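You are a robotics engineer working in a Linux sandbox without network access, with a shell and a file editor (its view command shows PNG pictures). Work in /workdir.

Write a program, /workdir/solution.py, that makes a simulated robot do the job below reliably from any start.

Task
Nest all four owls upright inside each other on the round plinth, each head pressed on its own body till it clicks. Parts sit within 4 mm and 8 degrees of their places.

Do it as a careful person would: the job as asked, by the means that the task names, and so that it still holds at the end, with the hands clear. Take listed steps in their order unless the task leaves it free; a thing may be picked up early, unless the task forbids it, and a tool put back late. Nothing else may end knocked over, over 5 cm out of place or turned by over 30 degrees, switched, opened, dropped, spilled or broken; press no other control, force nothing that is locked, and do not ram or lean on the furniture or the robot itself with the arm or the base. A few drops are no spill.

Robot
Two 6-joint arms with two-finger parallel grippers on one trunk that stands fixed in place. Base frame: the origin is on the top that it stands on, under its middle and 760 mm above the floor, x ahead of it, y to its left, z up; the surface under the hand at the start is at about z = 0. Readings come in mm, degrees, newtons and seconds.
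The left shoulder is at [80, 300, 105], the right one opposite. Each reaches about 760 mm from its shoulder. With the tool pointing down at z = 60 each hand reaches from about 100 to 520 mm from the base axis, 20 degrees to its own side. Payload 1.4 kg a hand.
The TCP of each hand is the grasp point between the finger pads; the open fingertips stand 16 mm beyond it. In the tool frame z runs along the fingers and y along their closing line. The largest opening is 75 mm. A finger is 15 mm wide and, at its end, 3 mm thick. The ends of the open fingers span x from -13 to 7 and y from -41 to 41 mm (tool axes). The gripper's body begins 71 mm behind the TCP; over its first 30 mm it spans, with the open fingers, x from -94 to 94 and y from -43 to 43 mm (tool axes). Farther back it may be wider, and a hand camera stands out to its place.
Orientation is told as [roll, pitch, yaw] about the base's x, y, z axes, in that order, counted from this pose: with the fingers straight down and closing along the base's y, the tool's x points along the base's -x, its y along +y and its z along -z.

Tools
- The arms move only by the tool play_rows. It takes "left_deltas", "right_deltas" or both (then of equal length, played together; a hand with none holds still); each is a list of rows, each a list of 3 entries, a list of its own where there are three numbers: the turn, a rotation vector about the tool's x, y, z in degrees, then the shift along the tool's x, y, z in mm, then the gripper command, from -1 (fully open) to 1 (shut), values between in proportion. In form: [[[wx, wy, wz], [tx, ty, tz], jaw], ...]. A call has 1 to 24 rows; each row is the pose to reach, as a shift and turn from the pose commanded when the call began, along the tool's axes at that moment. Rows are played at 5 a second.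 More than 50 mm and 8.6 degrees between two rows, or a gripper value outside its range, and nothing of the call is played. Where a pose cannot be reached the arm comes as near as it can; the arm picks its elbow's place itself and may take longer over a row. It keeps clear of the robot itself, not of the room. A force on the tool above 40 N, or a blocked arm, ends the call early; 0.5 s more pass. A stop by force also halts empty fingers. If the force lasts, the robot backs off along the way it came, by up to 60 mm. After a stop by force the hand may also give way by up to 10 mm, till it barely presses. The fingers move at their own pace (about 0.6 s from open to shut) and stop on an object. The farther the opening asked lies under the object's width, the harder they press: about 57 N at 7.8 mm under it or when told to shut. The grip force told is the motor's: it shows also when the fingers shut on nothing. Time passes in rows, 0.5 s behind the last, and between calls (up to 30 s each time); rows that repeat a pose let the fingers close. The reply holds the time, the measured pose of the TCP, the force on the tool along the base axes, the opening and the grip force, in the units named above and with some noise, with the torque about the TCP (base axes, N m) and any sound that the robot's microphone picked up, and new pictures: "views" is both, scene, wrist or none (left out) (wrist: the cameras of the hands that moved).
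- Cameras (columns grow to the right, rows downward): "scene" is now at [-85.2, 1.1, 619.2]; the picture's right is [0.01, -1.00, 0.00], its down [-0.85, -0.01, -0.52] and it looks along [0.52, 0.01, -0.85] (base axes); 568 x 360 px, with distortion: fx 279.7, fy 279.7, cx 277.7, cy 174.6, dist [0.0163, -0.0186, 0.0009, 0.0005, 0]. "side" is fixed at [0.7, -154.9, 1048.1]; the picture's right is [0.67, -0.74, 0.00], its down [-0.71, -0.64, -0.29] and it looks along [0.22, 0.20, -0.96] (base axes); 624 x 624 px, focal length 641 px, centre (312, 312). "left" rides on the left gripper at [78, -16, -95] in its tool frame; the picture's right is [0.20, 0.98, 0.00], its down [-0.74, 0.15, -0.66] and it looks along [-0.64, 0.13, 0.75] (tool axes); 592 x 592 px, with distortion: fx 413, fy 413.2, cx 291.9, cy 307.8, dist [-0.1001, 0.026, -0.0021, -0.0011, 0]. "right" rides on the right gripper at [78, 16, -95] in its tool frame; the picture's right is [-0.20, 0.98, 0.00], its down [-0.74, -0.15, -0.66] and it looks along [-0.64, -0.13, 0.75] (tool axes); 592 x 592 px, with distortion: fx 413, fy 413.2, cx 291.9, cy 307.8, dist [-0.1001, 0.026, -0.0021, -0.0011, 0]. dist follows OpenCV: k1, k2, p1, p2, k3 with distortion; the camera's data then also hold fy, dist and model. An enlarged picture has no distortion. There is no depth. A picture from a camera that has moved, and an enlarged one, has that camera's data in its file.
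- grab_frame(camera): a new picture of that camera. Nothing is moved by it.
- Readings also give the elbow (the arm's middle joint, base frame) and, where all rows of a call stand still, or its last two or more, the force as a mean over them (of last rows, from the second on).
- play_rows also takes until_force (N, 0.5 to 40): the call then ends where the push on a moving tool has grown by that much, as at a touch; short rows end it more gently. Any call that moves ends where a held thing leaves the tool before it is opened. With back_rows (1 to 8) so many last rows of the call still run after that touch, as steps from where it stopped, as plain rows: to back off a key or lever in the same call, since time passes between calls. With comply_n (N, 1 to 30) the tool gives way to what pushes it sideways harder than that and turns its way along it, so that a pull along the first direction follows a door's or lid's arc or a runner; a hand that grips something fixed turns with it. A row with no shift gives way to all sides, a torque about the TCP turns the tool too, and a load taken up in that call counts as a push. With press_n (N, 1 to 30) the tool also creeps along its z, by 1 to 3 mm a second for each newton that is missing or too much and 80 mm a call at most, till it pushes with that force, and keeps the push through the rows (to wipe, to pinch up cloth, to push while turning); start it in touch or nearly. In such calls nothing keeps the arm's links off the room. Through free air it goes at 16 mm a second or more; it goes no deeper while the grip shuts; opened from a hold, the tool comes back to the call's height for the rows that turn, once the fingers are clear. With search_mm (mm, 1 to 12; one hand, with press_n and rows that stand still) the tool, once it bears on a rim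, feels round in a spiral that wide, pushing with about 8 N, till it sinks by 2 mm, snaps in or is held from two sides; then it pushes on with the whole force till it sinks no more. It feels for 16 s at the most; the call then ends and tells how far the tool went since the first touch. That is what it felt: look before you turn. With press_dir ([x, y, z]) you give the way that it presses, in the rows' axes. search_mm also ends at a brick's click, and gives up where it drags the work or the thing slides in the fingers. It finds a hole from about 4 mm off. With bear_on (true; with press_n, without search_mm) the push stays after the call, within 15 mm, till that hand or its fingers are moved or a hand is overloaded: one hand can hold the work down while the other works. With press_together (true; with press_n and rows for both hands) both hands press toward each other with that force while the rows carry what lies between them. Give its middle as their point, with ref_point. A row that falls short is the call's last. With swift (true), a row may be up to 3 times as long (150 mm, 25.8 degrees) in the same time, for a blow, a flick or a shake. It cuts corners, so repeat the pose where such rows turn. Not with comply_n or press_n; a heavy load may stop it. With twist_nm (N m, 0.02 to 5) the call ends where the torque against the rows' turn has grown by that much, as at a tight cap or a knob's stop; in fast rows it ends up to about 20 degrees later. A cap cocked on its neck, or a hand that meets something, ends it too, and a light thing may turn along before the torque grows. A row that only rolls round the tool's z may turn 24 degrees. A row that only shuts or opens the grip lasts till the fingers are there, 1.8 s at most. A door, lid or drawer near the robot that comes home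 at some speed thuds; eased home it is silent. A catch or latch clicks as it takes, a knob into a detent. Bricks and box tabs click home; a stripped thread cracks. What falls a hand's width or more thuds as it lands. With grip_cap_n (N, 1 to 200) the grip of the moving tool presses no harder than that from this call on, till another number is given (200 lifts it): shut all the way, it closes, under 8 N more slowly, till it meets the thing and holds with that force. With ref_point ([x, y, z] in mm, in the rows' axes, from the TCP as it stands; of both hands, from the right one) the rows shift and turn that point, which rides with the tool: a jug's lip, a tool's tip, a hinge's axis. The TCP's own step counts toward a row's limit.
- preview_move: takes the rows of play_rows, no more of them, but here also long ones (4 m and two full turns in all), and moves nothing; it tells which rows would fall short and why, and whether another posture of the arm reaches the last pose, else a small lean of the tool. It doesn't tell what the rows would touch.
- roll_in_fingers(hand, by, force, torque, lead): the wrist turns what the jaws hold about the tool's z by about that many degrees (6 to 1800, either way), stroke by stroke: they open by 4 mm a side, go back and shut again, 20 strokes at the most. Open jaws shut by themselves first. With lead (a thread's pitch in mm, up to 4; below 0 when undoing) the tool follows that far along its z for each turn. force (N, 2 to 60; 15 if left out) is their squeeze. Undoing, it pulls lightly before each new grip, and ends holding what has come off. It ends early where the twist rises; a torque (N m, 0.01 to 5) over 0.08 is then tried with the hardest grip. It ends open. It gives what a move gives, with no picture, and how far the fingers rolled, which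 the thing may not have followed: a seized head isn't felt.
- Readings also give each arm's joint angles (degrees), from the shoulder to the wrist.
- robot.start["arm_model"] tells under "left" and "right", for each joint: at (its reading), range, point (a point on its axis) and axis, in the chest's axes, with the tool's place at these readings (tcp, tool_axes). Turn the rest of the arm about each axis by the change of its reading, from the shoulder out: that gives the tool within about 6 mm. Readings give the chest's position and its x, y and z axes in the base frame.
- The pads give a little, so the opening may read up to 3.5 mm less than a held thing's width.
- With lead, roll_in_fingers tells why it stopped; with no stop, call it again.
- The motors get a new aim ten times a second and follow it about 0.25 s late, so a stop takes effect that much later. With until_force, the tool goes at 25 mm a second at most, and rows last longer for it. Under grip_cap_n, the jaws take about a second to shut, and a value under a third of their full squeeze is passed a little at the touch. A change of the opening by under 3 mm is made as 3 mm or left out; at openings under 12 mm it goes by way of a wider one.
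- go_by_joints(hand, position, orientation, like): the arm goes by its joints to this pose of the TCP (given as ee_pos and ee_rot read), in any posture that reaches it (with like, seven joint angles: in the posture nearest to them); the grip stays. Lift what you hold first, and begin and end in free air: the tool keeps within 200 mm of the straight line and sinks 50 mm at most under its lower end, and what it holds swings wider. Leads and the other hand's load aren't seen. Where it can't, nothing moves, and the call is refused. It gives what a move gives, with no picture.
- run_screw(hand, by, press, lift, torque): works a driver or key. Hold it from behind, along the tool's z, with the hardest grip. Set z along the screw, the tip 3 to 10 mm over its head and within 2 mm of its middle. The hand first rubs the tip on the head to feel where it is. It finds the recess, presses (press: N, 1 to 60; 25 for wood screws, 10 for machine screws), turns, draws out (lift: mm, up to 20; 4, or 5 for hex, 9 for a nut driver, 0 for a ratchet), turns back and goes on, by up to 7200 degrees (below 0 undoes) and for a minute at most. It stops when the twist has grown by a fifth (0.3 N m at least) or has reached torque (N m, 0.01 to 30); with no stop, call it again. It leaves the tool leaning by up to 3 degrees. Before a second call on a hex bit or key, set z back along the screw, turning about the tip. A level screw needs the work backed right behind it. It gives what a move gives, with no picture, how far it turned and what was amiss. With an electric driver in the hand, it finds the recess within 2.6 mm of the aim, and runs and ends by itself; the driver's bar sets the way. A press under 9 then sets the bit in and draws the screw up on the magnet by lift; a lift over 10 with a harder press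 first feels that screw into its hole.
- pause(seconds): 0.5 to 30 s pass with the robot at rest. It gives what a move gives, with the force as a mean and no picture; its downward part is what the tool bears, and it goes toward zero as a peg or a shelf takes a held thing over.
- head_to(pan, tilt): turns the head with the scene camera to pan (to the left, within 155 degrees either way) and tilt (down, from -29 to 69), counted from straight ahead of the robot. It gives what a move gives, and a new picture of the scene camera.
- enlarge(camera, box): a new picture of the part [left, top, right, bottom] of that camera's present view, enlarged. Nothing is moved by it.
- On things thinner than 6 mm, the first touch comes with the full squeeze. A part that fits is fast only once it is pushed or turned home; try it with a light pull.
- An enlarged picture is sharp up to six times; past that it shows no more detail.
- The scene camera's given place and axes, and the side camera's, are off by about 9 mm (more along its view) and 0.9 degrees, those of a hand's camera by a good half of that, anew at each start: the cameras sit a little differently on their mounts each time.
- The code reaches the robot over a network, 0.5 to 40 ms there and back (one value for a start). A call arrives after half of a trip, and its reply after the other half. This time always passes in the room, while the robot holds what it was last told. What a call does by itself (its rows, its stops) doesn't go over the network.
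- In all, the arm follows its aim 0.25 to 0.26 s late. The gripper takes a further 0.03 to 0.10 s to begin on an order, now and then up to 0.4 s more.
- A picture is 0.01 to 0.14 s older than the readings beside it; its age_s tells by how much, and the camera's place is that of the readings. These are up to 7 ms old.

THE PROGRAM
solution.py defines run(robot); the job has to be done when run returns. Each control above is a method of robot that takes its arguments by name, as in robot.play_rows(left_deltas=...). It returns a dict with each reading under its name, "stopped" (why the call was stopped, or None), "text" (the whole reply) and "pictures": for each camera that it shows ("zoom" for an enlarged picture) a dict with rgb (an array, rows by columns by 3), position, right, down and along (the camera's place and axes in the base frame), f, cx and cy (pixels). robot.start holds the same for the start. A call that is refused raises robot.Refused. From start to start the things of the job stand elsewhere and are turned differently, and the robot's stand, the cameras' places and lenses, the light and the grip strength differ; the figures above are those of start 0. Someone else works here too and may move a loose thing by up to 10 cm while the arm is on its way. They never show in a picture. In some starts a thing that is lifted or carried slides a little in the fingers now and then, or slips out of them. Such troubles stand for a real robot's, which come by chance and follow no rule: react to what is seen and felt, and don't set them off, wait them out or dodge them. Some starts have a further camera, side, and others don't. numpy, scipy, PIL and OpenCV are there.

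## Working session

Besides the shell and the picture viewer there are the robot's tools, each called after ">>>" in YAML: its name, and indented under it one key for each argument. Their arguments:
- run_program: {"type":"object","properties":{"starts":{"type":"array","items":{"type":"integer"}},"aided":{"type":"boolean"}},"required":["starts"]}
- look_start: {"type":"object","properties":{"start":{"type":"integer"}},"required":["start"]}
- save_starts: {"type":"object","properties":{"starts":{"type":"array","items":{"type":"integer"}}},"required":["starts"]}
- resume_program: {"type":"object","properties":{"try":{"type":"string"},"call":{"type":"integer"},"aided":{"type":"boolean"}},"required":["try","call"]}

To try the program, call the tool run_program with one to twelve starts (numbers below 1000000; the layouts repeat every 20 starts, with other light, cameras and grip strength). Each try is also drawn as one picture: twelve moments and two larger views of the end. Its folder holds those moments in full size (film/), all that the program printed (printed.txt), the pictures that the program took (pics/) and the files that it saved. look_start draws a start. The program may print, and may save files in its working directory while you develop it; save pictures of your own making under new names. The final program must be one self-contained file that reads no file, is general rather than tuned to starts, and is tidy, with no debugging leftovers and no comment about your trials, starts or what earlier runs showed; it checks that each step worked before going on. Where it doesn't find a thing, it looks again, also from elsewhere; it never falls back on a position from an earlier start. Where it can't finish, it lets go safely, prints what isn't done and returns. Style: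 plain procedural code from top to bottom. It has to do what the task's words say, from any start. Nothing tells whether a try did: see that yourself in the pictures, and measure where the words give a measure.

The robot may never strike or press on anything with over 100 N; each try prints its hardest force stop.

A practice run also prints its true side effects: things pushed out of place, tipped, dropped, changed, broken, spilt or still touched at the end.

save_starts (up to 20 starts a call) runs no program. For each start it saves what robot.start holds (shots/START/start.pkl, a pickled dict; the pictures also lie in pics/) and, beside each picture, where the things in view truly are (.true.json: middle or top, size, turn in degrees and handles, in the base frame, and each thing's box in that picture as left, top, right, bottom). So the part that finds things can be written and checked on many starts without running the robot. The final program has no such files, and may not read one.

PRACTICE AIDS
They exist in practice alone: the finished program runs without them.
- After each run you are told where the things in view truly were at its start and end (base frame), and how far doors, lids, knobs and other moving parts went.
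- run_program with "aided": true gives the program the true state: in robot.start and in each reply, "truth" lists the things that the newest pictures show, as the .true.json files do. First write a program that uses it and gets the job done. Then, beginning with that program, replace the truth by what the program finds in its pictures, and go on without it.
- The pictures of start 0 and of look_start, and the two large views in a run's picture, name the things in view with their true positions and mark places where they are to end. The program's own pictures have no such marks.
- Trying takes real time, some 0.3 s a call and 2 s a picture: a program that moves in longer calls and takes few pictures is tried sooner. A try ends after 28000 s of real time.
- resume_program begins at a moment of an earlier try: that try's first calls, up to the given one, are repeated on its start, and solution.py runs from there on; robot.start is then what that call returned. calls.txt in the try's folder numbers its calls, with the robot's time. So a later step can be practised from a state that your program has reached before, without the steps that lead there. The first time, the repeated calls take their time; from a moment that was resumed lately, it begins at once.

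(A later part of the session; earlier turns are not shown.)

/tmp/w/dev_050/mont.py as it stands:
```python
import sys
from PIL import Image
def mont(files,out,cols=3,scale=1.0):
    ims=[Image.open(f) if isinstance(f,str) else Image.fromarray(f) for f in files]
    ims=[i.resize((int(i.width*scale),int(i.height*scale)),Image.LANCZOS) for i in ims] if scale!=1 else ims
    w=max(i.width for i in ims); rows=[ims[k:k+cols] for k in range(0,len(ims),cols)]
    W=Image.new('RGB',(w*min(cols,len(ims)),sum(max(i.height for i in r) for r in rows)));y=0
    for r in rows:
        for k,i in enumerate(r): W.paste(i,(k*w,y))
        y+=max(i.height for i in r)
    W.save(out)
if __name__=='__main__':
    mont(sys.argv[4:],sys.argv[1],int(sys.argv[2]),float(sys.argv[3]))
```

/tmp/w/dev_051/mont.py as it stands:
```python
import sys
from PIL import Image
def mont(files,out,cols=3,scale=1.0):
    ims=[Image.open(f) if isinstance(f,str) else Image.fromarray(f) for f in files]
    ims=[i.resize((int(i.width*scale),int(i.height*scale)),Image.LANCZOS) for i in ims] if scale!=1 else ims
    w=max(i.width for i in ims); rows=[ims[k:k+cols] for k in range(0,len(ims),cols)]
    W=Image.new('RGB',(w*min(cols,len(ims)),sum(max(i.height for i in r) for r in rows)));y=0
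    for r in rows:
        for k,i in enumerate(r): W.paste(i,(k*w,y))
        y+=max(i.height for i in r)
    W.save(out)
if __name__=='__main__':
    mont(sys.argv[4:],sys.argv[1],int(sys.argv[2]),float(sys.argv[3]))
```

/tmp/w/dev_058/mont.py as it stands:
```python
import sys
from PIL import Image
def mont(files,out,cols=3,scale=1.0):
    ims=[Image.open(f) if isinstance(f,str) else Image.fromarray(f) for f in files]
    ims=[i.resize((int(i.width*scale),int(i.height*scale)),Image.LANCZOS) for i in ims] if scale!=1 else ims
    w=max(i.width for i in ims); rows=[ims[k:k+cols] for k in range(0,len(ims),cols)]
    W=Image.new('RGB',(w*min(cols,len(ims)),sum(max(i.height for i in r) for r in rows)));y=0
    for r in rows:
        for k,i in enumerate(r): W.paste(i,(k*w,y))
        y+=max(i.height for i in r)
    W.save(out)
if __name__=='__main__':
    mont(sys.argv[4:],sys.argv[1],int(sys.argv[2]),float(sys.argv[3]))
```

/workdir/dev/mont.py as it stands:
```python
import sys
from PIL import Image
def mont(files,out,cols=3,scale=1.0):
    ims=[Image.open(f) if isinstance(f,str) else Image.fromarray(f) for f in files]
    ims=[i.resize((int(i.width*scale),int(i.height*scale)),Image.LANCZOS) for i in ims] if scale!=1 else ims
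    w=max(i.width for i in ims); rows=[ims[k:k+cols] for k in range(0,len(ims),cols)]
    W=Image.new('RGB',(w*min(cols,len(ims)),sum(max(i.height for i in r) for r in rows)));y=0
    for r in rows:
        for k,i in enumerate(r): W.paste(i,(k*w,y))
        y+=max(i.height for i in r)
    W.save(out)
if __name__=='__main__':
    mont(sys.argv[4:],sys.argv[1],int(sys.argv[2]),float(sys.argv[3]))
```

>>> run_program:
  starts: [5000,5023,5044,5071,5094,5116,5138,5159,5163,5184,5218,5239]

```text
start 5000: the program ran to its end; ended at 390 s after 482 calls; force stops 0; side effects: none; picture: runs/060_start5000/film.png
truly, at the start (base frame, mm): large owl body middle [348.0, -235.0, 32.0], turned -105.0 degrees; medium owl body middle [228.0, -101.0, 28.0], turned 88.0 degrees; small owl body middle [326.0, -101.0, 24.0], turned 38.0 degrees; baby owl middle [280.0, -195.0, 30.0], turned 149.0 degrees; large owl head middle [257.0, 287.0, 34.0], turned -105.0 degrees; medium owl head middle [282.0, 110.0, 26.0], turned -64.0 degrees; small owl head middle [202.0, 154.0, 25.0], turned -10.0 degrees; milk jug middle [445.0, 405.0, 50.0], turned -170.0 degrees; owl body board middle [300.0, -185.0, 4.0], turned -90.0 degrees; teapot lid middle [599.0, 283.0, 129.0], turned 110.0 degrees; leaflet middle [585.0, -210.0, 133.0], turned -90.0 degrees; teapot middle [600.0, 280.0, 59.0], turned 110.0 degrees; owl head board middle [223.0, 213.0, 4.0], turned -83.0 degrees; poetry book middle [350.0, -510.0, 33.0], turned 85.0 degrees; travel book middle [350.0, -510.0, 12.0], turned 98.0 degrees; sugar bowl lid middle [530.0, 80.0, 76.0], turned 90.0 degrees
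truly, at the end (base frame, mm): large owl body middle [300.0, 11.0, 37.0], turned -75.0 degrees; medium owl body middle [300.0, 11.0, 37.0], turned 88.0 degrees; small owl body middle [300.0, 11.0, 37.0], turned 53.0 degrees; baby owl middle [300.0, 10.0, 47.0], turned 180.0 degrees; large owl head middle [300.0, 11.0, 84.0], turned -149.0 degrees; medium owl head middle [300.0, 11.0, 75.0], turned -79.0 degrees; small owl head middle [300.0, 11.0, 66.0], turned -9.0 degrees; kettle lid middle [534.0, 546.0, 215.0], turned to -0.0 degrees (shut 0.0, open 82.0); water jug middle [290.0, 620.0, 105.0], turned 110.0 degrees; milk jug middle [445.0, 405.0, 50.0], turned -170.0 degrees; poetry book middle [350.0, -510.0, 33.0], turned 85.0 degrees; travel book middle [350.0, -510.0, 12.0], turned 98.0 degrees; kettle middle [507.0, 553.0, 114.0], turned 165.0 degrees; owl head board middle [223.0, 213.0, 4.0], turned -83.0 degrees; teapot lid middle [599.0, 283.0, 129.0], turned 110.0 degrees; owl body board middle [300.0, -185.0, 4.0], turned -90.0 degrees
truly, parts that move: kettle lid turns from 0 (shut) to 82 (open) degrees: -0 at the start, -0 to -0 on the way, -0 at the end
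All four owls are nested, and each head has clicked.

start 5023: the program ran to its end; ended at 819 s after 887 calls; force stops 0; side effects: none; picture: runs/060_start5023/film.png
truly, at the start (base frame, mm): large owl body middle [318.0, -263.0, 32.0], turned -21.0 degrees; medium owl body middle [221.0, -150.0, 28.0], turned -111.0 degrees; small owl body middle [325.0, -187.0, 24.0], turned 84.0 degrees; baby owl middle [130.0, -215.0, 12.0], turned -70.0 degrees; large owl head middle [187.0, 240.0, 35.0], turned -90.0 degrees; medium owl head middle [187.0, 87.0, 30.0], turned -90.0 degrees; small owl head middle [201.0, 176.0, 25.0], turned -99.0 degrees; milk jug middle [395.0, 355.0, 50.0], turned -170.0 degrees; leaflet middle [554.0, -252.0, 133.0], turned -93.0 degrees; teapot lid middle [549.0, 233.0, 129.0], turned 110.0 degrees; teapot middle [550.0, 230.0, 59.0], turned 110.0 degrees; owl body board middle [256.0, -225.0, 4.0], turned -84.0 degrees; kettle middle [457.0, 503.0, 114.0], turned 165.0 degrees; kettle lid middle [484.0, 496.0, 215.0], turned to -0.0 degrees (shut 0.0, open 82.0); kettle base middle [487.0, 495.0, 12.0], turned 165.0 degrees; owl head board middle [187.0, 165.0, 4.0], turned -90.0 degrees
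truly, at the end (base frame, mm): large owl body middle [250.0, -39.0, 37.0], turned 25.0 degrees; medium owl body middle [250.0, -40.0, 37.0], turned 165.0 degrees; small owl body middle [250.0, -39.0, 37.0], turned 112.0 degrees; baby owl middle [250.0, -39.0, 47.0], turned 38.0 degrees; large owl head middle [250.0, -39.0, 84.0], turned -164.0 degrees; medium owl head middle [250.0, -40.0, 75.0], turned -89.0 degrees; small owl head middle [250.0, -39.0, 66.0], turned -65.0 degrees; kettle lid middle [484.0, 496.0, 215.0], turned to -0.0 degrees (shut 0.0, open 82.0); water jug middle [240.0, 570.0, 105.0], turned 110.0 degrees; kettle middle [457.0, 503.0, 114.0], turned 165.0 degrees; milk jug middle [395.0, 355.0, 50.0], turned -170.0 degrees; poetry book middle [300.0, -560.0, 33.0], turned 85.0 degrees; travel book middle [300.0, -560.0, 12.0], turned 98.0 degrees; owl body board middle [256.0, -225.0, 4.0], turned -84.0 degrees; teapot lid middle [549.0, 233.0, 129.0], turned 110.0 degrees; kettle switch middle [459.0, 603.0, 38.0], turned to 0.0 degrees (shut 0.0, open 14.0)
truly, parts that move: kettle lid turns from 0 (shut) to 82 (open) degrees: -0 at the start, -0 to -0 on the way, -0 at the end; kettle switch turns from 0 (shut) to 14 (open) degrees: 0 at the start, 0 to 0 on the way, 0 at the end
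medium body: the right arm stopped: stopped in row 7 (right hand): the held thing left the tool; the commanded pose is now the measured one
medium body: the medium body has moved
medium body: the fingers do not get round the medium body
medium body: the fingers do not get round the medium body
medium body: the left arm stopped: stopped in row 5 (left hand): the held thing left the tool; the commanded pose is now the measured one
medium body: the fingers do not get round the medium body
medium body: the fingers do not get round the medium body
medium body: the left arm stopped: stopped in row 1 (left hand): the held thing left the tool; the commanded pose is now the measured one
All four owls are nested, and each head has clicked.

start 5044: the program ran to its end; ended at 433 s after 545 calls; force stops 0; side effects: none; picture: runs/060_start5044/film.png
truly, at the start (base frame, mm): large owl body middle [204.0, -392.0, 29.0], turned -12.0 degrees; medium owl body middle [209.0, -221.0, 28.0], turned 89.0 degrees; small owl body middle [304.0, -274.0, 24.0], turned 104.0 degrees; baby owl middle [203.0, -291.0, 30.0], turned -93.0 degrees; large owl head middle [142.0, 207.0, 32.0], turned 9.0 degrees; medium owl head middle [213.0, 37.0, 30.0], turned 116.0 degrees; small owl head middle [187.0, 109.0, 25.0], turned -90.0 degrees; milk jug middle [395.0, 305.0, 50.0], turned -170.0 degrees; leaflet middle [527.0, -295.0, 133.0], turned -93.0 degrees; kettle middle [457.0, 453.0, 114.0], turned 165.0 degrees; owl body board middle [262.0, -282.0, 4.0], turned -90.0 degrees; teapot lid middle [549.0, 183.0, 129.0], turned 110.0 degrees; kettle lid middle [484.0, 446.0, 215.0], turned to -0.0 degrees (shut 0.0, open 82.0); kettle base middle [487.0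, 445.0, 12.0], turned 165.0 degrees; teapot middle [550.0, 180.0, 59.0], turned 110.0 degrees; water jug middle [240.0, 520.0, 105.0], turned 110.0 degrees
truly, at the end (base frame, mm): large owl body middle [250.0, -90.0, 37.0], turned 92.0 degrees; medium owl body middle [250.0, -90.0, 37.0], turned 57.0 degrees; small owl body middle [250.0, -90.0, 37.0], turned 148.0 degrees; baby owl middle [249.0, -89.0, 47.0], turned -8.0 degrees; large owl head middle [250.0, -90.0, 84.0], turned -66.0 degrees; medium owl head middle [250.0, -90.0, 75.0], turned 115.0 degrees; small owl head middle [250.0, -90.0, 66.0], turned -106.0 degrees; kettle lid middle [484.0, 446.0, 215.0], turned to -0.0 degrees (shut 0.0, open 82.0); water jug middle [240.0, 520.0, 105.0], turned 110.0 degrees; kettle middle [457.0, 453.0, 114.0], turned 165.0 degrees; milk jug middle [395.0, 305.0, 50.0], turned -170.0 degrees; poetry book middle [300.0, -610.0, 33.0], turned 85.0 degrees; kettle switch middle [459.0, 553.0, 38.0], turned to 0.0 degrees (shut 0.0, open 14.0); owl body board middle [262.0, -282.0, 4.0], turned -90.0 degrees; travel book middle [300.0, -610.0, 12.0], turned 98.0 degrees; kettle base middle [487.0, 445.0, 12.0], turned 165.0 degrees
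truly, parts that move: kettle lid turns from 0 (shut) to 82 (open) degrees: -0 at the start, -0 to -0 on the way, -0 at the end; kettle switch turns from 0 (shut) to 14 (open) degrees: 0 at the start, 0 to 0 on the way, 0 at the end
All four owls are nested, and each head has clicked.

start 5071: the program ran to its end; ended at 503 s after 625 calls; force stops 0; side effects: none; picture: runs/060_start5071/film.png
truly, at the start (base frame, mm): large owl body middle [271.0, -248.0, 32.0], turned 159.0 degrees; medium owl body middle [211.0, -128.0, 24.0], turned 173.0 degrees; small owl body middle [340.0, -140.0, 24.0], turned -90.0 degrees; baby owl middle [278.0, -159.0, 30.0], turned -103.0 degrees; large owl head middle [258.0, 300.0, 35.0], turned -173.0 degrees; medium owl head middle [264.0, 101.0, 27.0], turned 31.0 degrees; small owl head middle [188.0, 232.0, 22.0], turned -31.0 degrees; milk jug middle [445.0, 405.0, 50.0], turned -170.0 degrees; owl body board middle [300.0, -185.0, 4.0], turned -90.0 degrees; teapot lid middle [599.0, 283.0, 129.0], turned 110.0 degrees; owl head board middle [237.0, 215.0, 4.0], turned -90.0 degrees; teapot middle [600.0, 280.0, 59.0], turned 110.0 degrees; leaflet middle [602.0, -199.0, 133.0], turned -92.0 degrees; poetry book middle [350.0, -510.0, 33.0], turned 85.0 degrees; travel book middle [350.0, -510.0, 12.0], turned 98.0 degrees; sugar bowl lid middle [530.0, 80.0, 76.0], turned 90.0 degrees
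truly, at the end (base frame, mm): large owl body middle [301.0, 10.0, 37.0], turned -156.0 degrees; medium owl body middle [301.0, 10.0, 37.0], turned 128.0 degrees; small owl body middle [300.0, 10.0, 37.0], turned -56.0 degrees; baby owl middle [302.0, 10.0, 47.0], turned -68.0 degrees; large owl head middle [301.0, 10.0, 84.0], turned 127.0 degrees; medium owl head middle [301.0, 10.0, 75.0], turned 28.0 degrees; small owl head middle [300.0, 10.0, 66.0], turned -48.0 degrees; kettle lid middle [534.0, 546.0, 215.0], turned to -0.0 degrees (shut 0.0, open 82.0); water jug middle [290.0, 620.0, 105.0], turned 110.0 degrees; poetry book middle [350.0, -510.0, 33.0], turned 85.0 degrees; travel book middle [350.0, -510.0, 12.0], turned 98.0 degrees; milk jug middle [445.0, 405.0, 50.0], turned -170.0 degrees; kettle middle [507.0, 553.0, 114.0], turned 165.0 degrees; owl head board middle [237.0, 215.0, 4.0], turned -90.0 degrees; owl body board middle [300.0, -185.0, 4.0], turned -90.0 degrees; teapot lid middle [599.0, 283.0, 129.0], turned 110.0 degrees
truly, parts that move: kettle lid turns from 0 (shut) to 82 (open) degrees: -0 at the start, -0 to -0 on the way, -0 at the end
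small head: the small head is not where it was
All four owls are nested, and each head has clicked.

start 5094: the program ran to its end; ended at 393 s after 490 calls; force stops 0; side effects: none; picture: runs/060_start5094/film.png
truly, at the start (base frame, mm): large owl body middle [316.0, -177.0, 32.0], turned 156.0 degrees; medium owl body middle [160.0, -213.0, 24.0], turned 89.0 degrees; small owl body middle [183.0, -143.0, 24.0], turned -170.0 degrees; baby owl middle [229.0, -168.0, 30.0], turned 93.0 degrees; large owl head middle [196.0, 254.0, 35.0], turned -77.0 degrees; medium owl head middle [227.0, 67.0, 28.0], turned 21.0 degrees; small owl head middle [144.0, 158.0, 23.0], turned 42.0 degrees; milk jug middle [395.0, 355.0, 50.0], turned -170.0 degrees; teapot lid middle [549.0, 233.0, 129.0], turned 110.0 degrees; leaflet middle [565.0, -241.0, 133.0], turned -90.0 degrees; teapot middle [550.0, 230.0, 59.0], turned 110.0 degrees; owl body board middle [250.0, -235.0, 4.0], turned -90.0 degrees; kettle middle [457.0, 503.0, 114.0], turned 165.0 degrees; kettle lid middle [484.0, 496.0, 215.0], turned to -0.0 degrees (shut 0.0, open 82.0); kettle base middle [487.0, 495.0, 12.0], turned 165.0 degrees; owl head board middle [187.0, 165.0, 4.0], turned -90.0 degrees
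truly, at the end (base frame, mm): large owl body middle [250.0, -41.0, 37.0], turned -174.0 degrees; medium owl body middle [250.0, -41.0, 37.0], turned 150.0 degrees; small owl body middle [250.0, -41.0, 37.0], turned -166.0 degrees; baby owl middle [249.0, -42.0, 47.0], turned 122.0 degrees; large owl head middle [250.0, -41.0, 84.0], turned -168.0 degrees; medium owl head middle [250.0, -41.0, 75.0], turned 3.0 degrees; small owl head middle [250.0, -41.0, 66.0], turned 116.0 degrees; kettle lid middle [484.0, 496.0, 215.0], turned to -0.0 degrees (shut 0.0, open 82.0); water jug middle [240.0, 570.0, 105.0], turned 110.0 degrees; kettle middle [457.0, 503.0, 114.0], turned 165.0 degrees; poetry book middle [300.0, -560.0, 33.0], turned 85.0 degrees; milk jug middle [395.0, 355.0, 50.0], turned -170.0 degrees; travel book middle [300.0, -560.0, 12.0], turned 98.0 degrees; owl body board middle [250.0, -235.0, 4.0], turned -90.0 degrees; kettle switch middle [459.0, 603.0, 38.0], turned to 0.0 degrees (shut 0.0, open 14.0); teapot lid middle [549.0, 233.0, 129.0], turned 110.0 degrees
truly, parts that move: kettle lid turns from 0 (shut) to 82 (open) degrees: -0 at the start, -0 to -0 on the way, -0 at the end; kettle switch turns from 0 (shut) to 14 (open) degrees: 0 at the start, 0 to 0 on the way, 0 at the end
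All four owls are nested, and each head has clicked.

start 5116: the program ran to its end; ended at 448 s after 557 calls; force stops 0; side effects: none; picture: runs/060_start5116/film.png
truly, at the start (base frame, mm): large owl body middle [257.0, -140.0, 32.0], turned -77.0 degrees; medium owl body middle [274.0, 33.0, 28.0], turned -46.0 degrees; small owl body middle [408.0, -88.0, 18.0], turned -81.0 degrees; baby owl middle [261.0, -41.0, 30.0], turned 175.0 degrees; large owl head middle [212.0, 440.0, 35.0], turned -86.0 degrees; medium owl head middle [223.0, 287.0, 30.0], turned -86.0 degrees; small owl head middle [218.0, 359.0, 25.0], turned -86.0 degrees; poetry book middle [350.0, -360.0, 33.0], turned 85.0 degrees; travel book middle [350.0, -360.0, 12.0], turned 98.0 degrees; sugar bowl lid middle [530.0, 230.0, 76.0], turned 90.0 degrees; sugar bowl middle [530.0, 230.0, 33.0], turned 90.0 degrees; owl plinth middle [300.0, 160.0, 9.0], turned -90.0 degrees; owl head board middle [217.0, 365.0, 4.0], turned -86.0 degrees; teapot lid middle [599.0, 433.0, 129.0], turned 110.0 degrees; teapot middle [600.0, 430.0, 59.0], turned 110.0 degrees; milk jug middle [445.0, 555.0, 50.0], turned -170.0 degrees
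truly, at the end (base frame, mm): large owl body middle [300.0, 160.0, 37.0], turned -62.0 degrees; medium owl body middle [301.0, 159.0, 37.0], turned -31.0 degrees; small owl body middle [301.0, 159.0, 37.0], turned -49.0 degrees; baby owl middle [301.0, 159.0, 47.0], turned -155.0 degrees; large owl head middle [300.0, 160.0, 84.0], turned -161.0 degrees; medium owl head middle [301.0, 159.0, 75.0], turned -145.0 degrees; small owl head middle [301.0, 159.0, 66.0], turned -174.0 degrees; poetry book middle [350.0, -360.0, 33.0], turned 85.0 degrees; travel book middle [350.0, -360.0, 12.0], turned 98.0 degrees; owl head board middle [217.0, 365.0, 4.0], turned -86.0 degrees; milk jug middle [445.0, 555.0, 50.0], turned -170.0 degrees; kettle lid middle [534.0, 696.0, 215.0], turned to -0.0 degrees (shut 0.0, open 82.0); teapot lid middle [599.0, 433.0, 129.0], turned 110.0 degrees; napkin middle [329.0, -640.0, 2.0], its own corners [[437.0, -734.0, 1.0], [437.0, -728.0, 2.0], [430.0, -730.0, 3.0], [427.0, -733.0, 4.0]], 26% lying open; water jug middle [290.0, 770.0, 105.0], turned 110.0 degrees; sugar bowl lid middle [530.0, 230.0, 76.0], turned 90.0 degrees
truly, parts that move: kettle lid turns from 0 (shut) to 82 (open) degrees: -0 at the start, -0 to -0 on the way, -0 at the end
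All four owls are nested, and each head has clicked.

start 5138: the program ran to its end; ended at 409 s after 512 calls; force stops 0; side effects: none; picture: runs/060_start5138/film.png
truly, at the start (base frame, mm): large owl body middle [346.0, -281.0, 32.0], turned 16.0 degrees; medium owl body middle [232.0, -231.0, 25.0], turned -126.0 degrees; small owl body middle [373.0, -176.0, 24.0], turned 24.0 degrees; baby owl middle [267.0, -336.0, 30.0], turned 8.0 degrees; large owl head middle [283.0, 246.0, 33.0], turned 119.0 degrees; medium owl head middle [272.0, 85.0, 27.0], turned 104.0 degrees; small owl head middle [251.0, 175.0, 25.0], turned 177.0 degrees; milk jug middle [445.0, 355.0, 50.0], turned -170.0 degrees; owl body board middle [318.0, -251.0, 4.0], turned -96.0 degrees; leaflet middle [582.0, -249.0, 133.0], turned -89.0 degrees; teapot lid middle [599.0, 233.0, 129.0], turned 110.0 degrees; teapot middle [600.0, 230.0, 59.0], turned 110.0 degrees; owl head board middle [232.0, 164.0, 4.0], turned -95.0 degrees; kettle middle [507.0, 503.0, 114.0], turned 165.0 degrees; kettle base middle [537.0, 495.0, 12.0], turned 165.0 degrees; poetry book middle [350.0, -560.0, 33.0], turned 85.0 degrees
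truly, at the end (base frame, mm): large owl body middle [300.0, -41.0, 37.0], turned 58.0 degrees; medium owl body middle [300.0, -41.0, 37.0], turned -179.0 degrees; small owl body middle [300.0, -41.0, 37.0], turned 72.0 degrees; baby owl middle [298.0, -41.0, 47.0], turned 87.0 degrees; large owl head middle [300.0, -41.0, 84.0], turned 73.0 degrees; medium owl head middle [300.0, -41.0, 75.0], turned 73.0 degrees; small owl head middle [300.0, -41.0, 66.0], turned -170.0 degrees; water jug middle [290.0, 570.0, 105.0], turned 110.0 degrees; kettle lid middle [534.0, 496.0, 215.0], turned to -0.0 degrees (shut 0.0, open 82.0); poetry book middle [350.0, -560.0, 33.0], turned 85.0 degrees; milk jug middle [445.0, 355.0, 50.0], turned -170.0 degrees; kettle middle [507.0, 503.0, 114.0], turned 165.0 degrees; travel book middle [350.0, -560.0, 12.0], turned 98.0 degrees; owl body board middle [318.0, -251.0, 4.0], turned -96.0 degrees; kettle switch middle [509.0, 603.0, 38.0], turned to 0.0 degrees (shut 0.0, open 14.0); owl head board middle [232.0, 164.0, 4.0], turned -95.0 degrees
truly, parts that move: kettle lid turns from 0 (shut) to 82 (open) degrees: -0 at the start, -0 to -0 on the way, -0 at the end; kettle switch turns from 0 (shut) to 14 (open) degrees: 0 at the start, 0 to 0 on the way, 0 at the end
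All four owls are nested, and each head has clicked.

start 5159: the program ran to its end; ended at 404 s after 494 calls; force stops 0; side effects: none; picture: runs/060_start5159/film.png
truly, at the start (base frame, mm): large owl body middle [313.0, -350.0, 32.0], turned 180.0 degrees; medium owl body middle [202.0, -225.0, 28.0], turned -172.0 degrees; small owl body middle [269.0, -288.0, 24.0], turned -2.0 degrees; baby owl middle [263.0, -236.0, 30.0], turned 128.0 degrees; large owl head middle [234.0, 172.0, 33.0], turned 174.0 degrees; medium owl head middle [176.0, 20.0, 30.0], turned -94.0 degrees; small owl head middle [192.0, 81.0, 25.0], turned 60.0 degrees; milk jug middle [395.0, 305.0, 50.0], turned -170.0 degrees; leaflet middle [560.0, -305.0, 133.0], turned -90.0 degrees; kettle middle [457.0, 453.0, 114.0], turned 165.0 degrees; owl body board middle [251.0, -263.0, 4.0], turned -89.0 degrees; teapot lid middle [549.0, 183.0, 129.0], turned 110.0 degrees; kettle lid middle [484.0, 446.0, 215.0], turned to -0.0 degrees (shut 0.0, open 82.0); kettle base middle [487.0, 445.0, 12.0], turned 165.0 degrees; teapot middle [550.0, 180.0, 59.0], turned 110.0 degrees; water jug middle [240.0, 520.0, 105.0], turned 110.0 degrees
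truly, at the end (base frame, mm): large owl body middle [251.0, -90.0, 37.0], turned -120.0 degrees; medium owl body middle [251.0, -90.0, 37.0], turned -126.0 degrees; small owl body middle [251.0, -90.0, 37.0], turned -19.0 degrees; baby owl middle [250.0, -90.0, 47.0], turned 159.0 degrees; large owl head middle [251.0, -90.0, 84.0], turned 144.0 degrees; medium owl head middle [251.0, -90.0, 75.0], turned -98.0 degrees; small owl head middle [251.0, -90.0, 66.0], turned 22.0 degrees; kettle lid middle [484.0, 446.0, 215.0], turned to -0.0 degrees (shut 0.0, open 82.0); water jug middle [240.0, 520.0, 105.0], turned 110.0 degrees; kettle middle [457.0, 453.0, 114.0], turned 165.0 degrees; milk jug middle [395.0, 305.0, 50.0], turned -170.0 degrees; poetry book middle [300.0, -610.0, 33.0], turned 85.0 degrees; owl body board middle [251.0, -263.0, 4.0], turned -89.0 degrees; kettle switch middle [459.0, 553.0, 38.0], turned to 0.0 degrees (shut 0.0, open 14.0); travel book middle [300.0, -610.0, 12.0], turned 98.0 degrees; kettle base middle [487.0, 445.0, 12.0], turned 165.0 degrees
truly, parts that move: kettle lid turns from 0 (shut) to 82 (open) degrees: -0 at the start, -0 to -0 on the way, -0 at the end; kettle switch turns from 0 (shut) to 14 (open) degrees: 0 at the start, 0 to 0 on the way, 0 at the end
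small head: the left arm stopped: stopped in row 6 (left hand): the held thing left the tool; the commanded pose is now the measured one
All four owls are nested, and each head has clicked.

start 5163: the program ran to its end; ended at 591 s after 686 calls; force stops 0; side effects: none; picture: runs/060_start5163/film.png
truly, at the start (base frame, mm): large owl body middle [318.0, -263.0, 32.0], turned -21.0 degrees; medium owl body middle [221.0, -150.0, 28.0], turned -111.0 degrees; small owl body middle [325.0, -187.0, 24.0], turned 84.0 degrees; baby owl middle [130.0, -215.0, 12.0], turned -70.0 degrees; large owl head middle [187.0, 240.0, 35.0], turned -90.0 degrees; medium owl head middle [187.0, 87.0, 30.0], turned -90.0 degrees; small owl head middle [201.0, 176.0, 25.0], turned -99.0 degrees; milk jug middle [395.0, 355.0, 50.0], turned -170.0 degrees; leaflet middle [554.0, -252.0, 133.0], turned -93.0 degrees; teapot lid middle [549.0, 233.0, 129.0], turned 110.0 degrees; teapot middle [550.0, 230.0, 59.0], turned 110.0 degrees; owl body board middle [256.0, -225.0, 4.0], turned -84.0 degrees; kettle middle [457.0, 503.0, 114.0], turned 165.0 degrees; kettle lid middle [484.0, 496.0, 215.0], turned to -0.0 degrees (shut 0.0, open 82.0); kettle base middle [487.0, 495.0, 12.0], turned 165.0 degrees; owl head board middle [187.0, 165.0, 4.0], turned -90.0 degrees
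truly, at the end (base frame, mm): large owl body middle [250.0, -41.0, 37.0], turned 68.0 degrees; medium owl body middle [250.0, -41.0, 37.0], turned -95.0 degrees; small owl body middle [250.0, -41.0, 37.0], turned 113.0 degrees; baby owl middle [250.0, -42.0, 47.0], turned 145.0 degrees; large owl head middle [250.0, -41.0, 84.0], turned -163.0 degrees; medium owl head middle [250.0, -41.0, 75.0], turned -88.0 degrees; small owl head middle [250.0, -41.0, 66.0], turned -23.0 degrees; kettle lid middle [484.0, 496.0, 215.0], turned to -0.0 degrees (shut 0.0, open 82.0); water jug middle [240.0, 570.0, 105.0], turned 110.0 degrees; kettle middle [457.0, 503.0, 114.0], turned 165.0 degrees; milk jug middle [395.0, 355.0, 50.0], turned -170.0 degrees; poetry book middle [300.0, -560.0, 33.0], turned 85.0 degrees; travel book middle [300.0, -560.0, 12.0], turned 98.0 degrees; owl body board middle [256.0, -225.0, 4.0], turned -84.0 degrees; teapot lid middle [549.0, 233.0, 129.0], turned 110.0 degrees; kettle switch middle [459.0, 603.0, 38.0], turned to 0.0 degrees (shut 0.0, open 14.0)
truly, parts that move: kettle lid turns from 0 (shut) to 82 (open) degrees: -0 at the start, -0 to -0 on the way, -0 at the end; kettle switch turns from 0 (shut) to 14 (open) degrees: 0 at the start, 0 to 0 on the way, 0 at the end
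large body: the right arm stopped: stopped in row 9 (right hand): the held thing left the tool; the commanded pose is now the measured one
All four owls are nested, and each head has clicked.

start 5184: the program ran to its end; ended at 457 s after 564 calls; force stops 0; side effects: none; picture: runs/060_start5184/film.png
truly, at the start (base frame, mm): large owl body middle [204.0, -392.0, 29.0], turned -12.0 degrees; medium owl body middle [209.0, -221.0, 28.0], turned 89.0 degrees; small owl body middle [304.0, -274.0, 24.0], turned 104.0 degrees; baby owl middle [203.0, -291.0, 30.0], turned -93.0 degrees; large owl head middle [142.0, 207.0, 32.0], turned 9.0 degrees; medium owl head middle [213.0, 37.0, 30.0], turned 116.0 degrees; small owl head middle [187.0, 109.0, 25.0], turned -90.0 degrees; milk jug middle [395.0, 305.0, 50.0], turned -170.0 degrees; leaflet middle [527.0, -295.0, 133.0], turned -93.0 degrees; kettle middle [457.0, 453.0, 114.0], turned 165.0 degrees; owl body board middle [262.0, -282.0, 4.0], turned -90.0 degrees; teapot lid middle [549.0, 183.0, 129.0], turned 110.0 degrees; kettle lid middle [484.0, 446.0, 215.0], turned to -0.0 degrees (shut 0.0, open 82.0); kettle base middle [487.0, 445.0, 12.0], turned 165.0 degrees; teapot middle [550.0, 180.0, 59.0], turned 110.0 degrees; water jug middle [240.0, 520.0, 105.0], turned 110.0 degrees
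truly, at the end (base frame, mm): large owl body middle [251.0, -89.0, 37.0], turned 89.0 degrees; medium owl body middle [251.0, -88.0, 37.0], turned 66.0 degrees; small owl body middle [251.0, -88.0, 37.0], turned 150.0 degrees; baby owl middle [250.0, -88.0, 47.0], turned -20.0 degrees; large owl head middle [251.0, -89.0, 84.0], turned -51.0 degrees; medium owl head middle [251.0, -88.0, 75.0], turned 119.0 degrees; small owl head middle [251.0, -88.0, 66.0], turned -89.0 degrees; kettle lid middle [484.0, 446.0, 215.0], turned to -0.0 degrees (shut 0.0, open 82.0); water jug middle [240.0, 520.0, 105.0], turned 110.0 degrees; kettle middle [457.0, 453.0, 114.0], turned 165.0 degrees; milk jug middle [395.0, 305.0, 50.0], turned -170.0 degrees; poetry book middle [300.0, -610.0, 33.0], turned 85.0 degrees; kettle switch middle [459.0, 553.0, 38.0], turned to 0.0 degrees (shut 0.0, open 14.0); owl body board middle [262.0, -282.0, 4.0], turned -90.0 degrees; travel book middle [300.0, -610.0, 12.0], turned 98.0 degrees; kettle base middle [487.0, 445.0, 12.0], turned 165.0 degrees
truly, parts that move: kettle lid turns from 0 (shut) to 82 (open) degrees: -0 at the start, -0 to -0 on the way, -0 at the end; kettle switch turns from 0 (shut) to 14 (open) degrees: 0 at the start, 0 to 0 on the way, 0 at the end
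large head: the right arm stopped: out of reach
All four owls are nested, and each head has clicked.

start 5218: the program ran to its end; ended at 381 s after 473 calls; force stops 0; side effects: none; picture: runs/060_start5218/film.png
truly, at the start (base frame, mm): large owl body middle [346.0, -281.0, 32.0], turned 16.0 degrees; medium owl body middle [232.0, -231.0, 25.0], turned -126.0 degrees; small owl body middle [373.0, -176.0, 24.0], turned 24.0 degrees; baby owl middle [267.0, -336.0, 30.0], turned 8.0 degrees; large owl head middle [283.0, 246.0, 33.0], turned 119.0 degrees; medium owl head middle [272.0, 85.0, 27.0], turned 104.0 degrees; small owl head middle [251.0, 175.0, 25.0], turned 177.0 degrees; milk jug middle [445.0, 355.0, 50.0], turned -170.0 degrees; owl body board middle [318.0, -251.0, 4.0], turned -96.0 degrees; leaflet middle [582.0, -249.0, 133.0], turned -89.0 degrees; teapot lid middle [599.0, 233.0, 129.0], turned 110.0 degrees; teapot middle [600.0, 230.0, 59.0], turned 110.0 degrees; owl head board middle [232.0, 164.0, 4.0], turned -95.0 degrees; kettle middle [507.0, 503.0, 114.0], turned 165.0 degrees; kettle base middle [537.0, 495.0, 12.0], turned 165.0 degrees; poetry book middle [350.0, -560.0, 33.0], turned 85.0 degrees
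truly, at the end (base frame, mm): large owl body middle [301.0, -40.0, 37.0], turned 61.0 degrees; medium owl body middle [301.0, -40.0, 37.0], turned -171.0 degrees; small owl body middle [300.0, -40.0, 37.0], turned 53.0 degrees; baby owl middle [301.0, -39.0, 47.0], turned 68.0 degrees; large owl head middle [301.0, -40.0, 84.0], turned 71.0 degrees; medium owl head middle [301.0, -40.0, 75.0], turned 109.0 degrees; small owl head middle [300.0, -40.0, 66.0], turned -169.0 degrees; water jug middle [290.0, 570.0, 105.0], turned 110.0 degrees; kettle lid middle [534.0, 496.0, 215.0], turned to -0.0 degrees (shut 0.0, open 82.0); poetry book middle [350.0, -560.0, 33.0], turned 85.0 degrees; milk jug middle [445.0, 355.0, 50.0], turned -170.0 degrees; kettle middle [507.0, 503.0, 114.0], turned 165.0 degrees; travel book middle [350.0, -560.0, 12.0], turned 98.0 degrees; owl body board middle [318.0, -251.0, 4.0], turned -96.0 degrees; kettle switch middle [509.0, 603.0, 38.0], turned to 0.0 degrees (shut 0.0, open 14.0); owl head board middle [232.0, 164.0, 4.0], turned -95.0 degrees
truly, parts that move: kettle lid turns from 0 (shut) to 82 (open) degrees: -0 at the start, -0 to -0 on the way, -0 at the end; kettle switch turns from 0 (shut) to 14 (open) degrees: 0 at the start, 0 to 0 on the way, 0 at the end
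medium head: the medium head is not where it was
All four owls are nested, and each head has clicked.

start 5239: the program ran to its end; ended at 402 s after 485 calls; force stops 0; side effects: none; picture: runs/060_start5239/film.png
truly, at the start (base frame, mm): large owl body middle [313.0, -350.0, 32.0], turned 180.0 degrees; medium owl body middle [202.0, -225.0, 28.0], turned -172.0 degrees; small owl body middle [269.0, -288.0, 24.0], turned -2.0 degrees; baby owl middle [263.0, -236.0, 30.0], turned 128.0 degrees; large owl head middle [234.0, 172.0, 33.0], turned 174.0 degrees; medium owl head middle [176.0, 20.0, 30.0], turned -94.0 degrees; small owl head middle [192.0, 81.0, 25.0], turned 60.0 degrees; milk jug middle [395.0, 305.0, 50.0], turned -170.0 degrees; leaflet middle [560.0, -305.0, 133.0], turned -90.0 degrees; kettle middle [457.0, 453.0, 114.0], turned 165.0 degrees; owl body board middle [251.0, -263.0, 4.0], turned -89.0 degrees; teapot lid middle [549.0, 183.0, 129.0], turned 110.0 degrees; kettle lid middle [484.0, 446.0, 215.0], turned to -0.0 degrees (shut 0.0, open 82.0); kettle base middle [487.0, 445.0, 12.0], turned 165.0 degrees; teapot middle [550.0, 180.0, 59.0], turned 110.0 degrees; water jug middle [240.0, 520.0, 105.0], turned 110.0 degrees
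truly, at the end (base frame, mm): large owl body middle [251.0, -89.0, 37.0], turned -119.0 degrees; medium owl body middle [251.0, -89.0, 37.0], turned -126.0 degrees; small owl body middle [252.0, -90.0, 37.0], turned 91.0 degrees; baby owl middle [253.0, -90.0, 47.0], turned 164.0 degrees; large owl head middle [251.0, -89.0, 84.0], turned 145.0 degrees; medium owl head middle [251.0, -89.0, 75.0], turned -94.0 degrees; small owl head middle [252.0, -90.0, 66.0], turned 75.0 degrees; kettle lid middle [484.0, 446.0, 215.0], turned to -0.0 degrees (shut 0.0, open 82.0); water jug middle [240.0, 520.0, 105.0], turned 110.0 degrees; kettle middle [457.0, 453.0, 114.0], turned 165.0 degrees; milk jug middle [395.0, 305.0, 50.0], turned -170.0 degrees; poetry book middle [300.0, -610.0, 33.0], turned 85.0 degrees; owl body board middle [251.0, -263.0, 4.0], turned -89.0 degrees; kettle switch middle [459.0, 553.0, 38.0], turned to 0.0 degrees (shut 0.0, open 14.0); travel book middle [300.0, -610.0, 12.0], turned 98.0 degrees; kettle base middle [487.0, 445.0, 12.0], turned 165.0 degrees
truly, parts that move: kettle lid turns from 0 (shut) to 82 (open) degrees: -0 at the start, -0 to -0 on the way, -0 at the end; kettle switch turns from 0 (shut) to 14 (open) degrees: 0 at the start, 0 to 0 on the way, 0 at the end
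All four owls are nested, and each head has clicked.
```

```bash
cd /workdir; cat dev/cl.sh; cat dev/pk.py; dev/cl.sh 060_start5023 50 420 | cut -c1-2500
```

```text
#!/bin/bash
grep -v preview /workdir/runs/$1*/calls.txt | awk -v a=${2:-0} -v b=${3:-99999} '$1>=a && $1<=b {if ($4=="play_rows") n++; else {if (n) printf "(%d) ", n; n=0; if ($4=="enlarge") printf "e%s ", $1; else printf "%s%s:%s ", ($4=="head_to"?"\n" int($2) "s ":""), $1,substr($4,1,2)}}'; echo
import sys,glob
from PIL import Image,ImageDraw
import numpy as np
sys.path.insert(0,'/workdir/dev')
from mont import mont
def picmap(r):
    d=sorted(glob.glob('/workdir/runs/%s*'%r))[0]
    files=sorted((f for f in glob.glob(d+'/pics/*.png') if '/000_' not in f),key=lambda f:int(f.split('/')[-1].split('_')[0]))
    ns=[int(l.split()[0]) for l in open(d+'/calls.txt') if l.split()[3] in ('enlarge','grab_frame','head_to')]
    return dict(zip(ns[-len(files):],files))
if __name__=='__main__':
    m=picmap(sys.argv[1]);cols=int(sys.argv[2]);size=int(sys.argv[3]);ims=[]
    ns=[]
    for a in sys.argv[4:]:
        if '-' in a: lo,hi=map(int,a.split('-')); ns+=[n for n in m if lo<=n<=hi]
        else: ns.append(int(a))
    for n in ns:
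        i=Image.open(m[n]).convert('RGB');s=size/max(i.size);i=i.resize((int(i.width*s),int(i.height*s)),Image.LANCZOS)
        ImageDraw.Draw(i).text((3,3),str(n),fill=(255,255,255),font_size=16,stroke_width=1,stroke_fill=(0,0,0));ims.append(np.array(i))
    mont(ims,'/tmp/w/m.png',cols)
(1) e51 (6) e59 (1) 62:go 
59s 63:he e64 e65 e66 e67 (1) e72 (1) e76 (4) e81 (8) 91:go (1) 94:go 
91s 95:he e96 e97 e98 e99 e100 (1) e105 (1) e109 (6) e116 (2) 121:go 
124s 122:he e123 e124 e125 e126 e127 (1) e132 (1) e136 (7) e144 (12) 159:go 
165s 160:he e161 e162 e163 e164 e165 (1) e170 (1) e174 (6) e181 (12) 196:go 
204s 197:he e198 e199 e200 e201 e202 (1) e207 (1) e212 (1) e217 (1) e221 (4) e226 (14) 243:go (1) 246:go 
262s 247:he e248 e249 e250 e251 e252 (1) e257 (1) e261 (7) e269 (12) 284:go 
306s 285:he e286 e287 e288 e289 e290 (1) e295 (1) e299 (8) e308 (12) 323:go 
346s 324:he e325 e326 e327 e328 e329 (1) e334 (1) e338 (6) e345 (11) e357 (4) 364:go (1) 367:go 
392s 368:he e369 e370 e371 e372 e373 (1) e378 (1) e382 (3) e386 (8) e395 (2) e401 (1) e403 (4) e408 (7) e416 (2) e419 
```

View /workdir/runs/060_start5023/film.png

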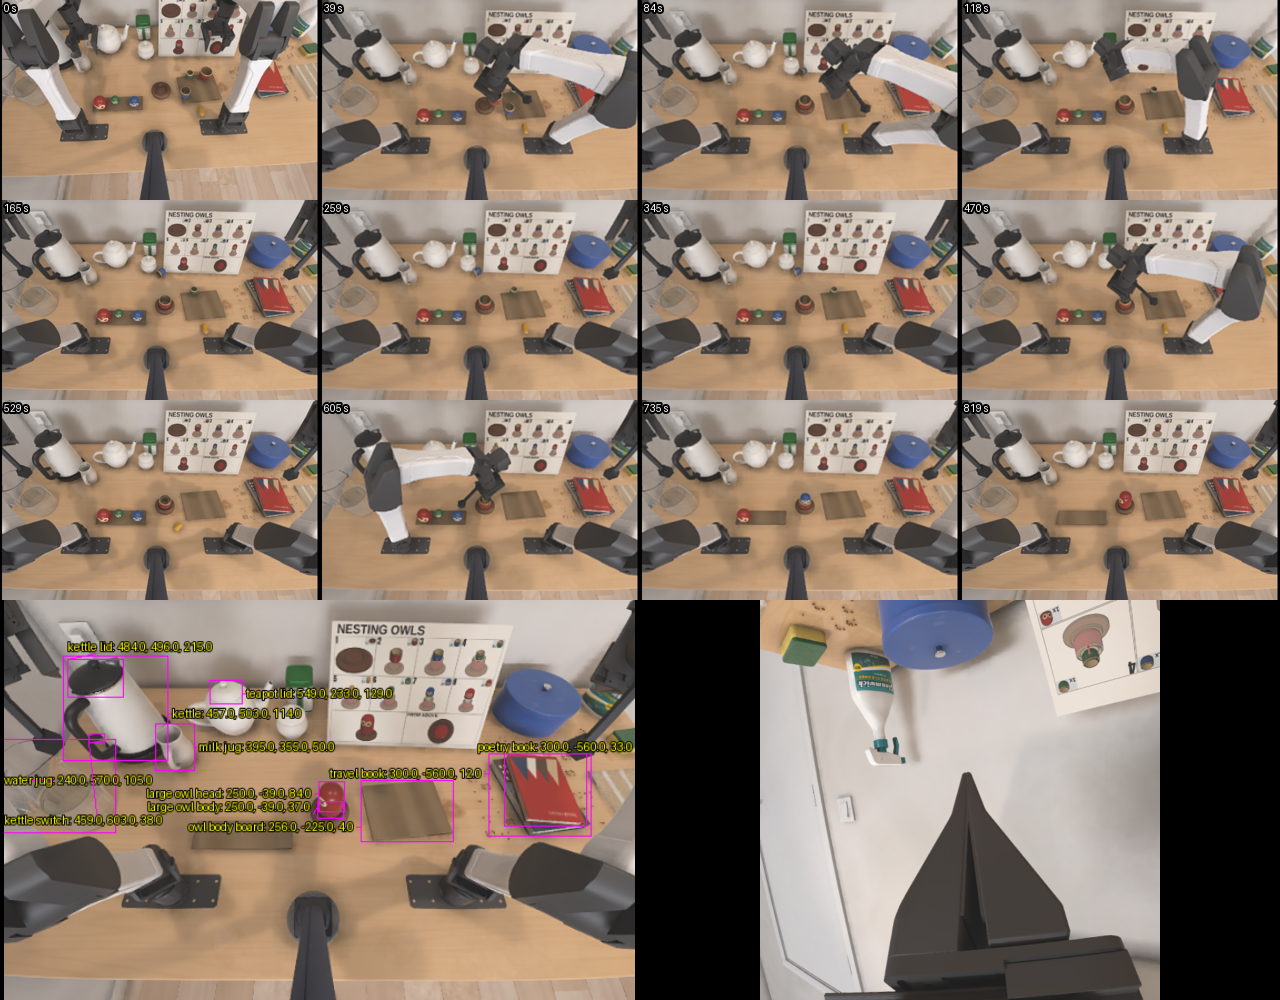

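```bash
cd /workdir; python dev/pk.py 060_start5023 4 330 105 116 144 181 226 269 308 345
```

```text
(no output)
```

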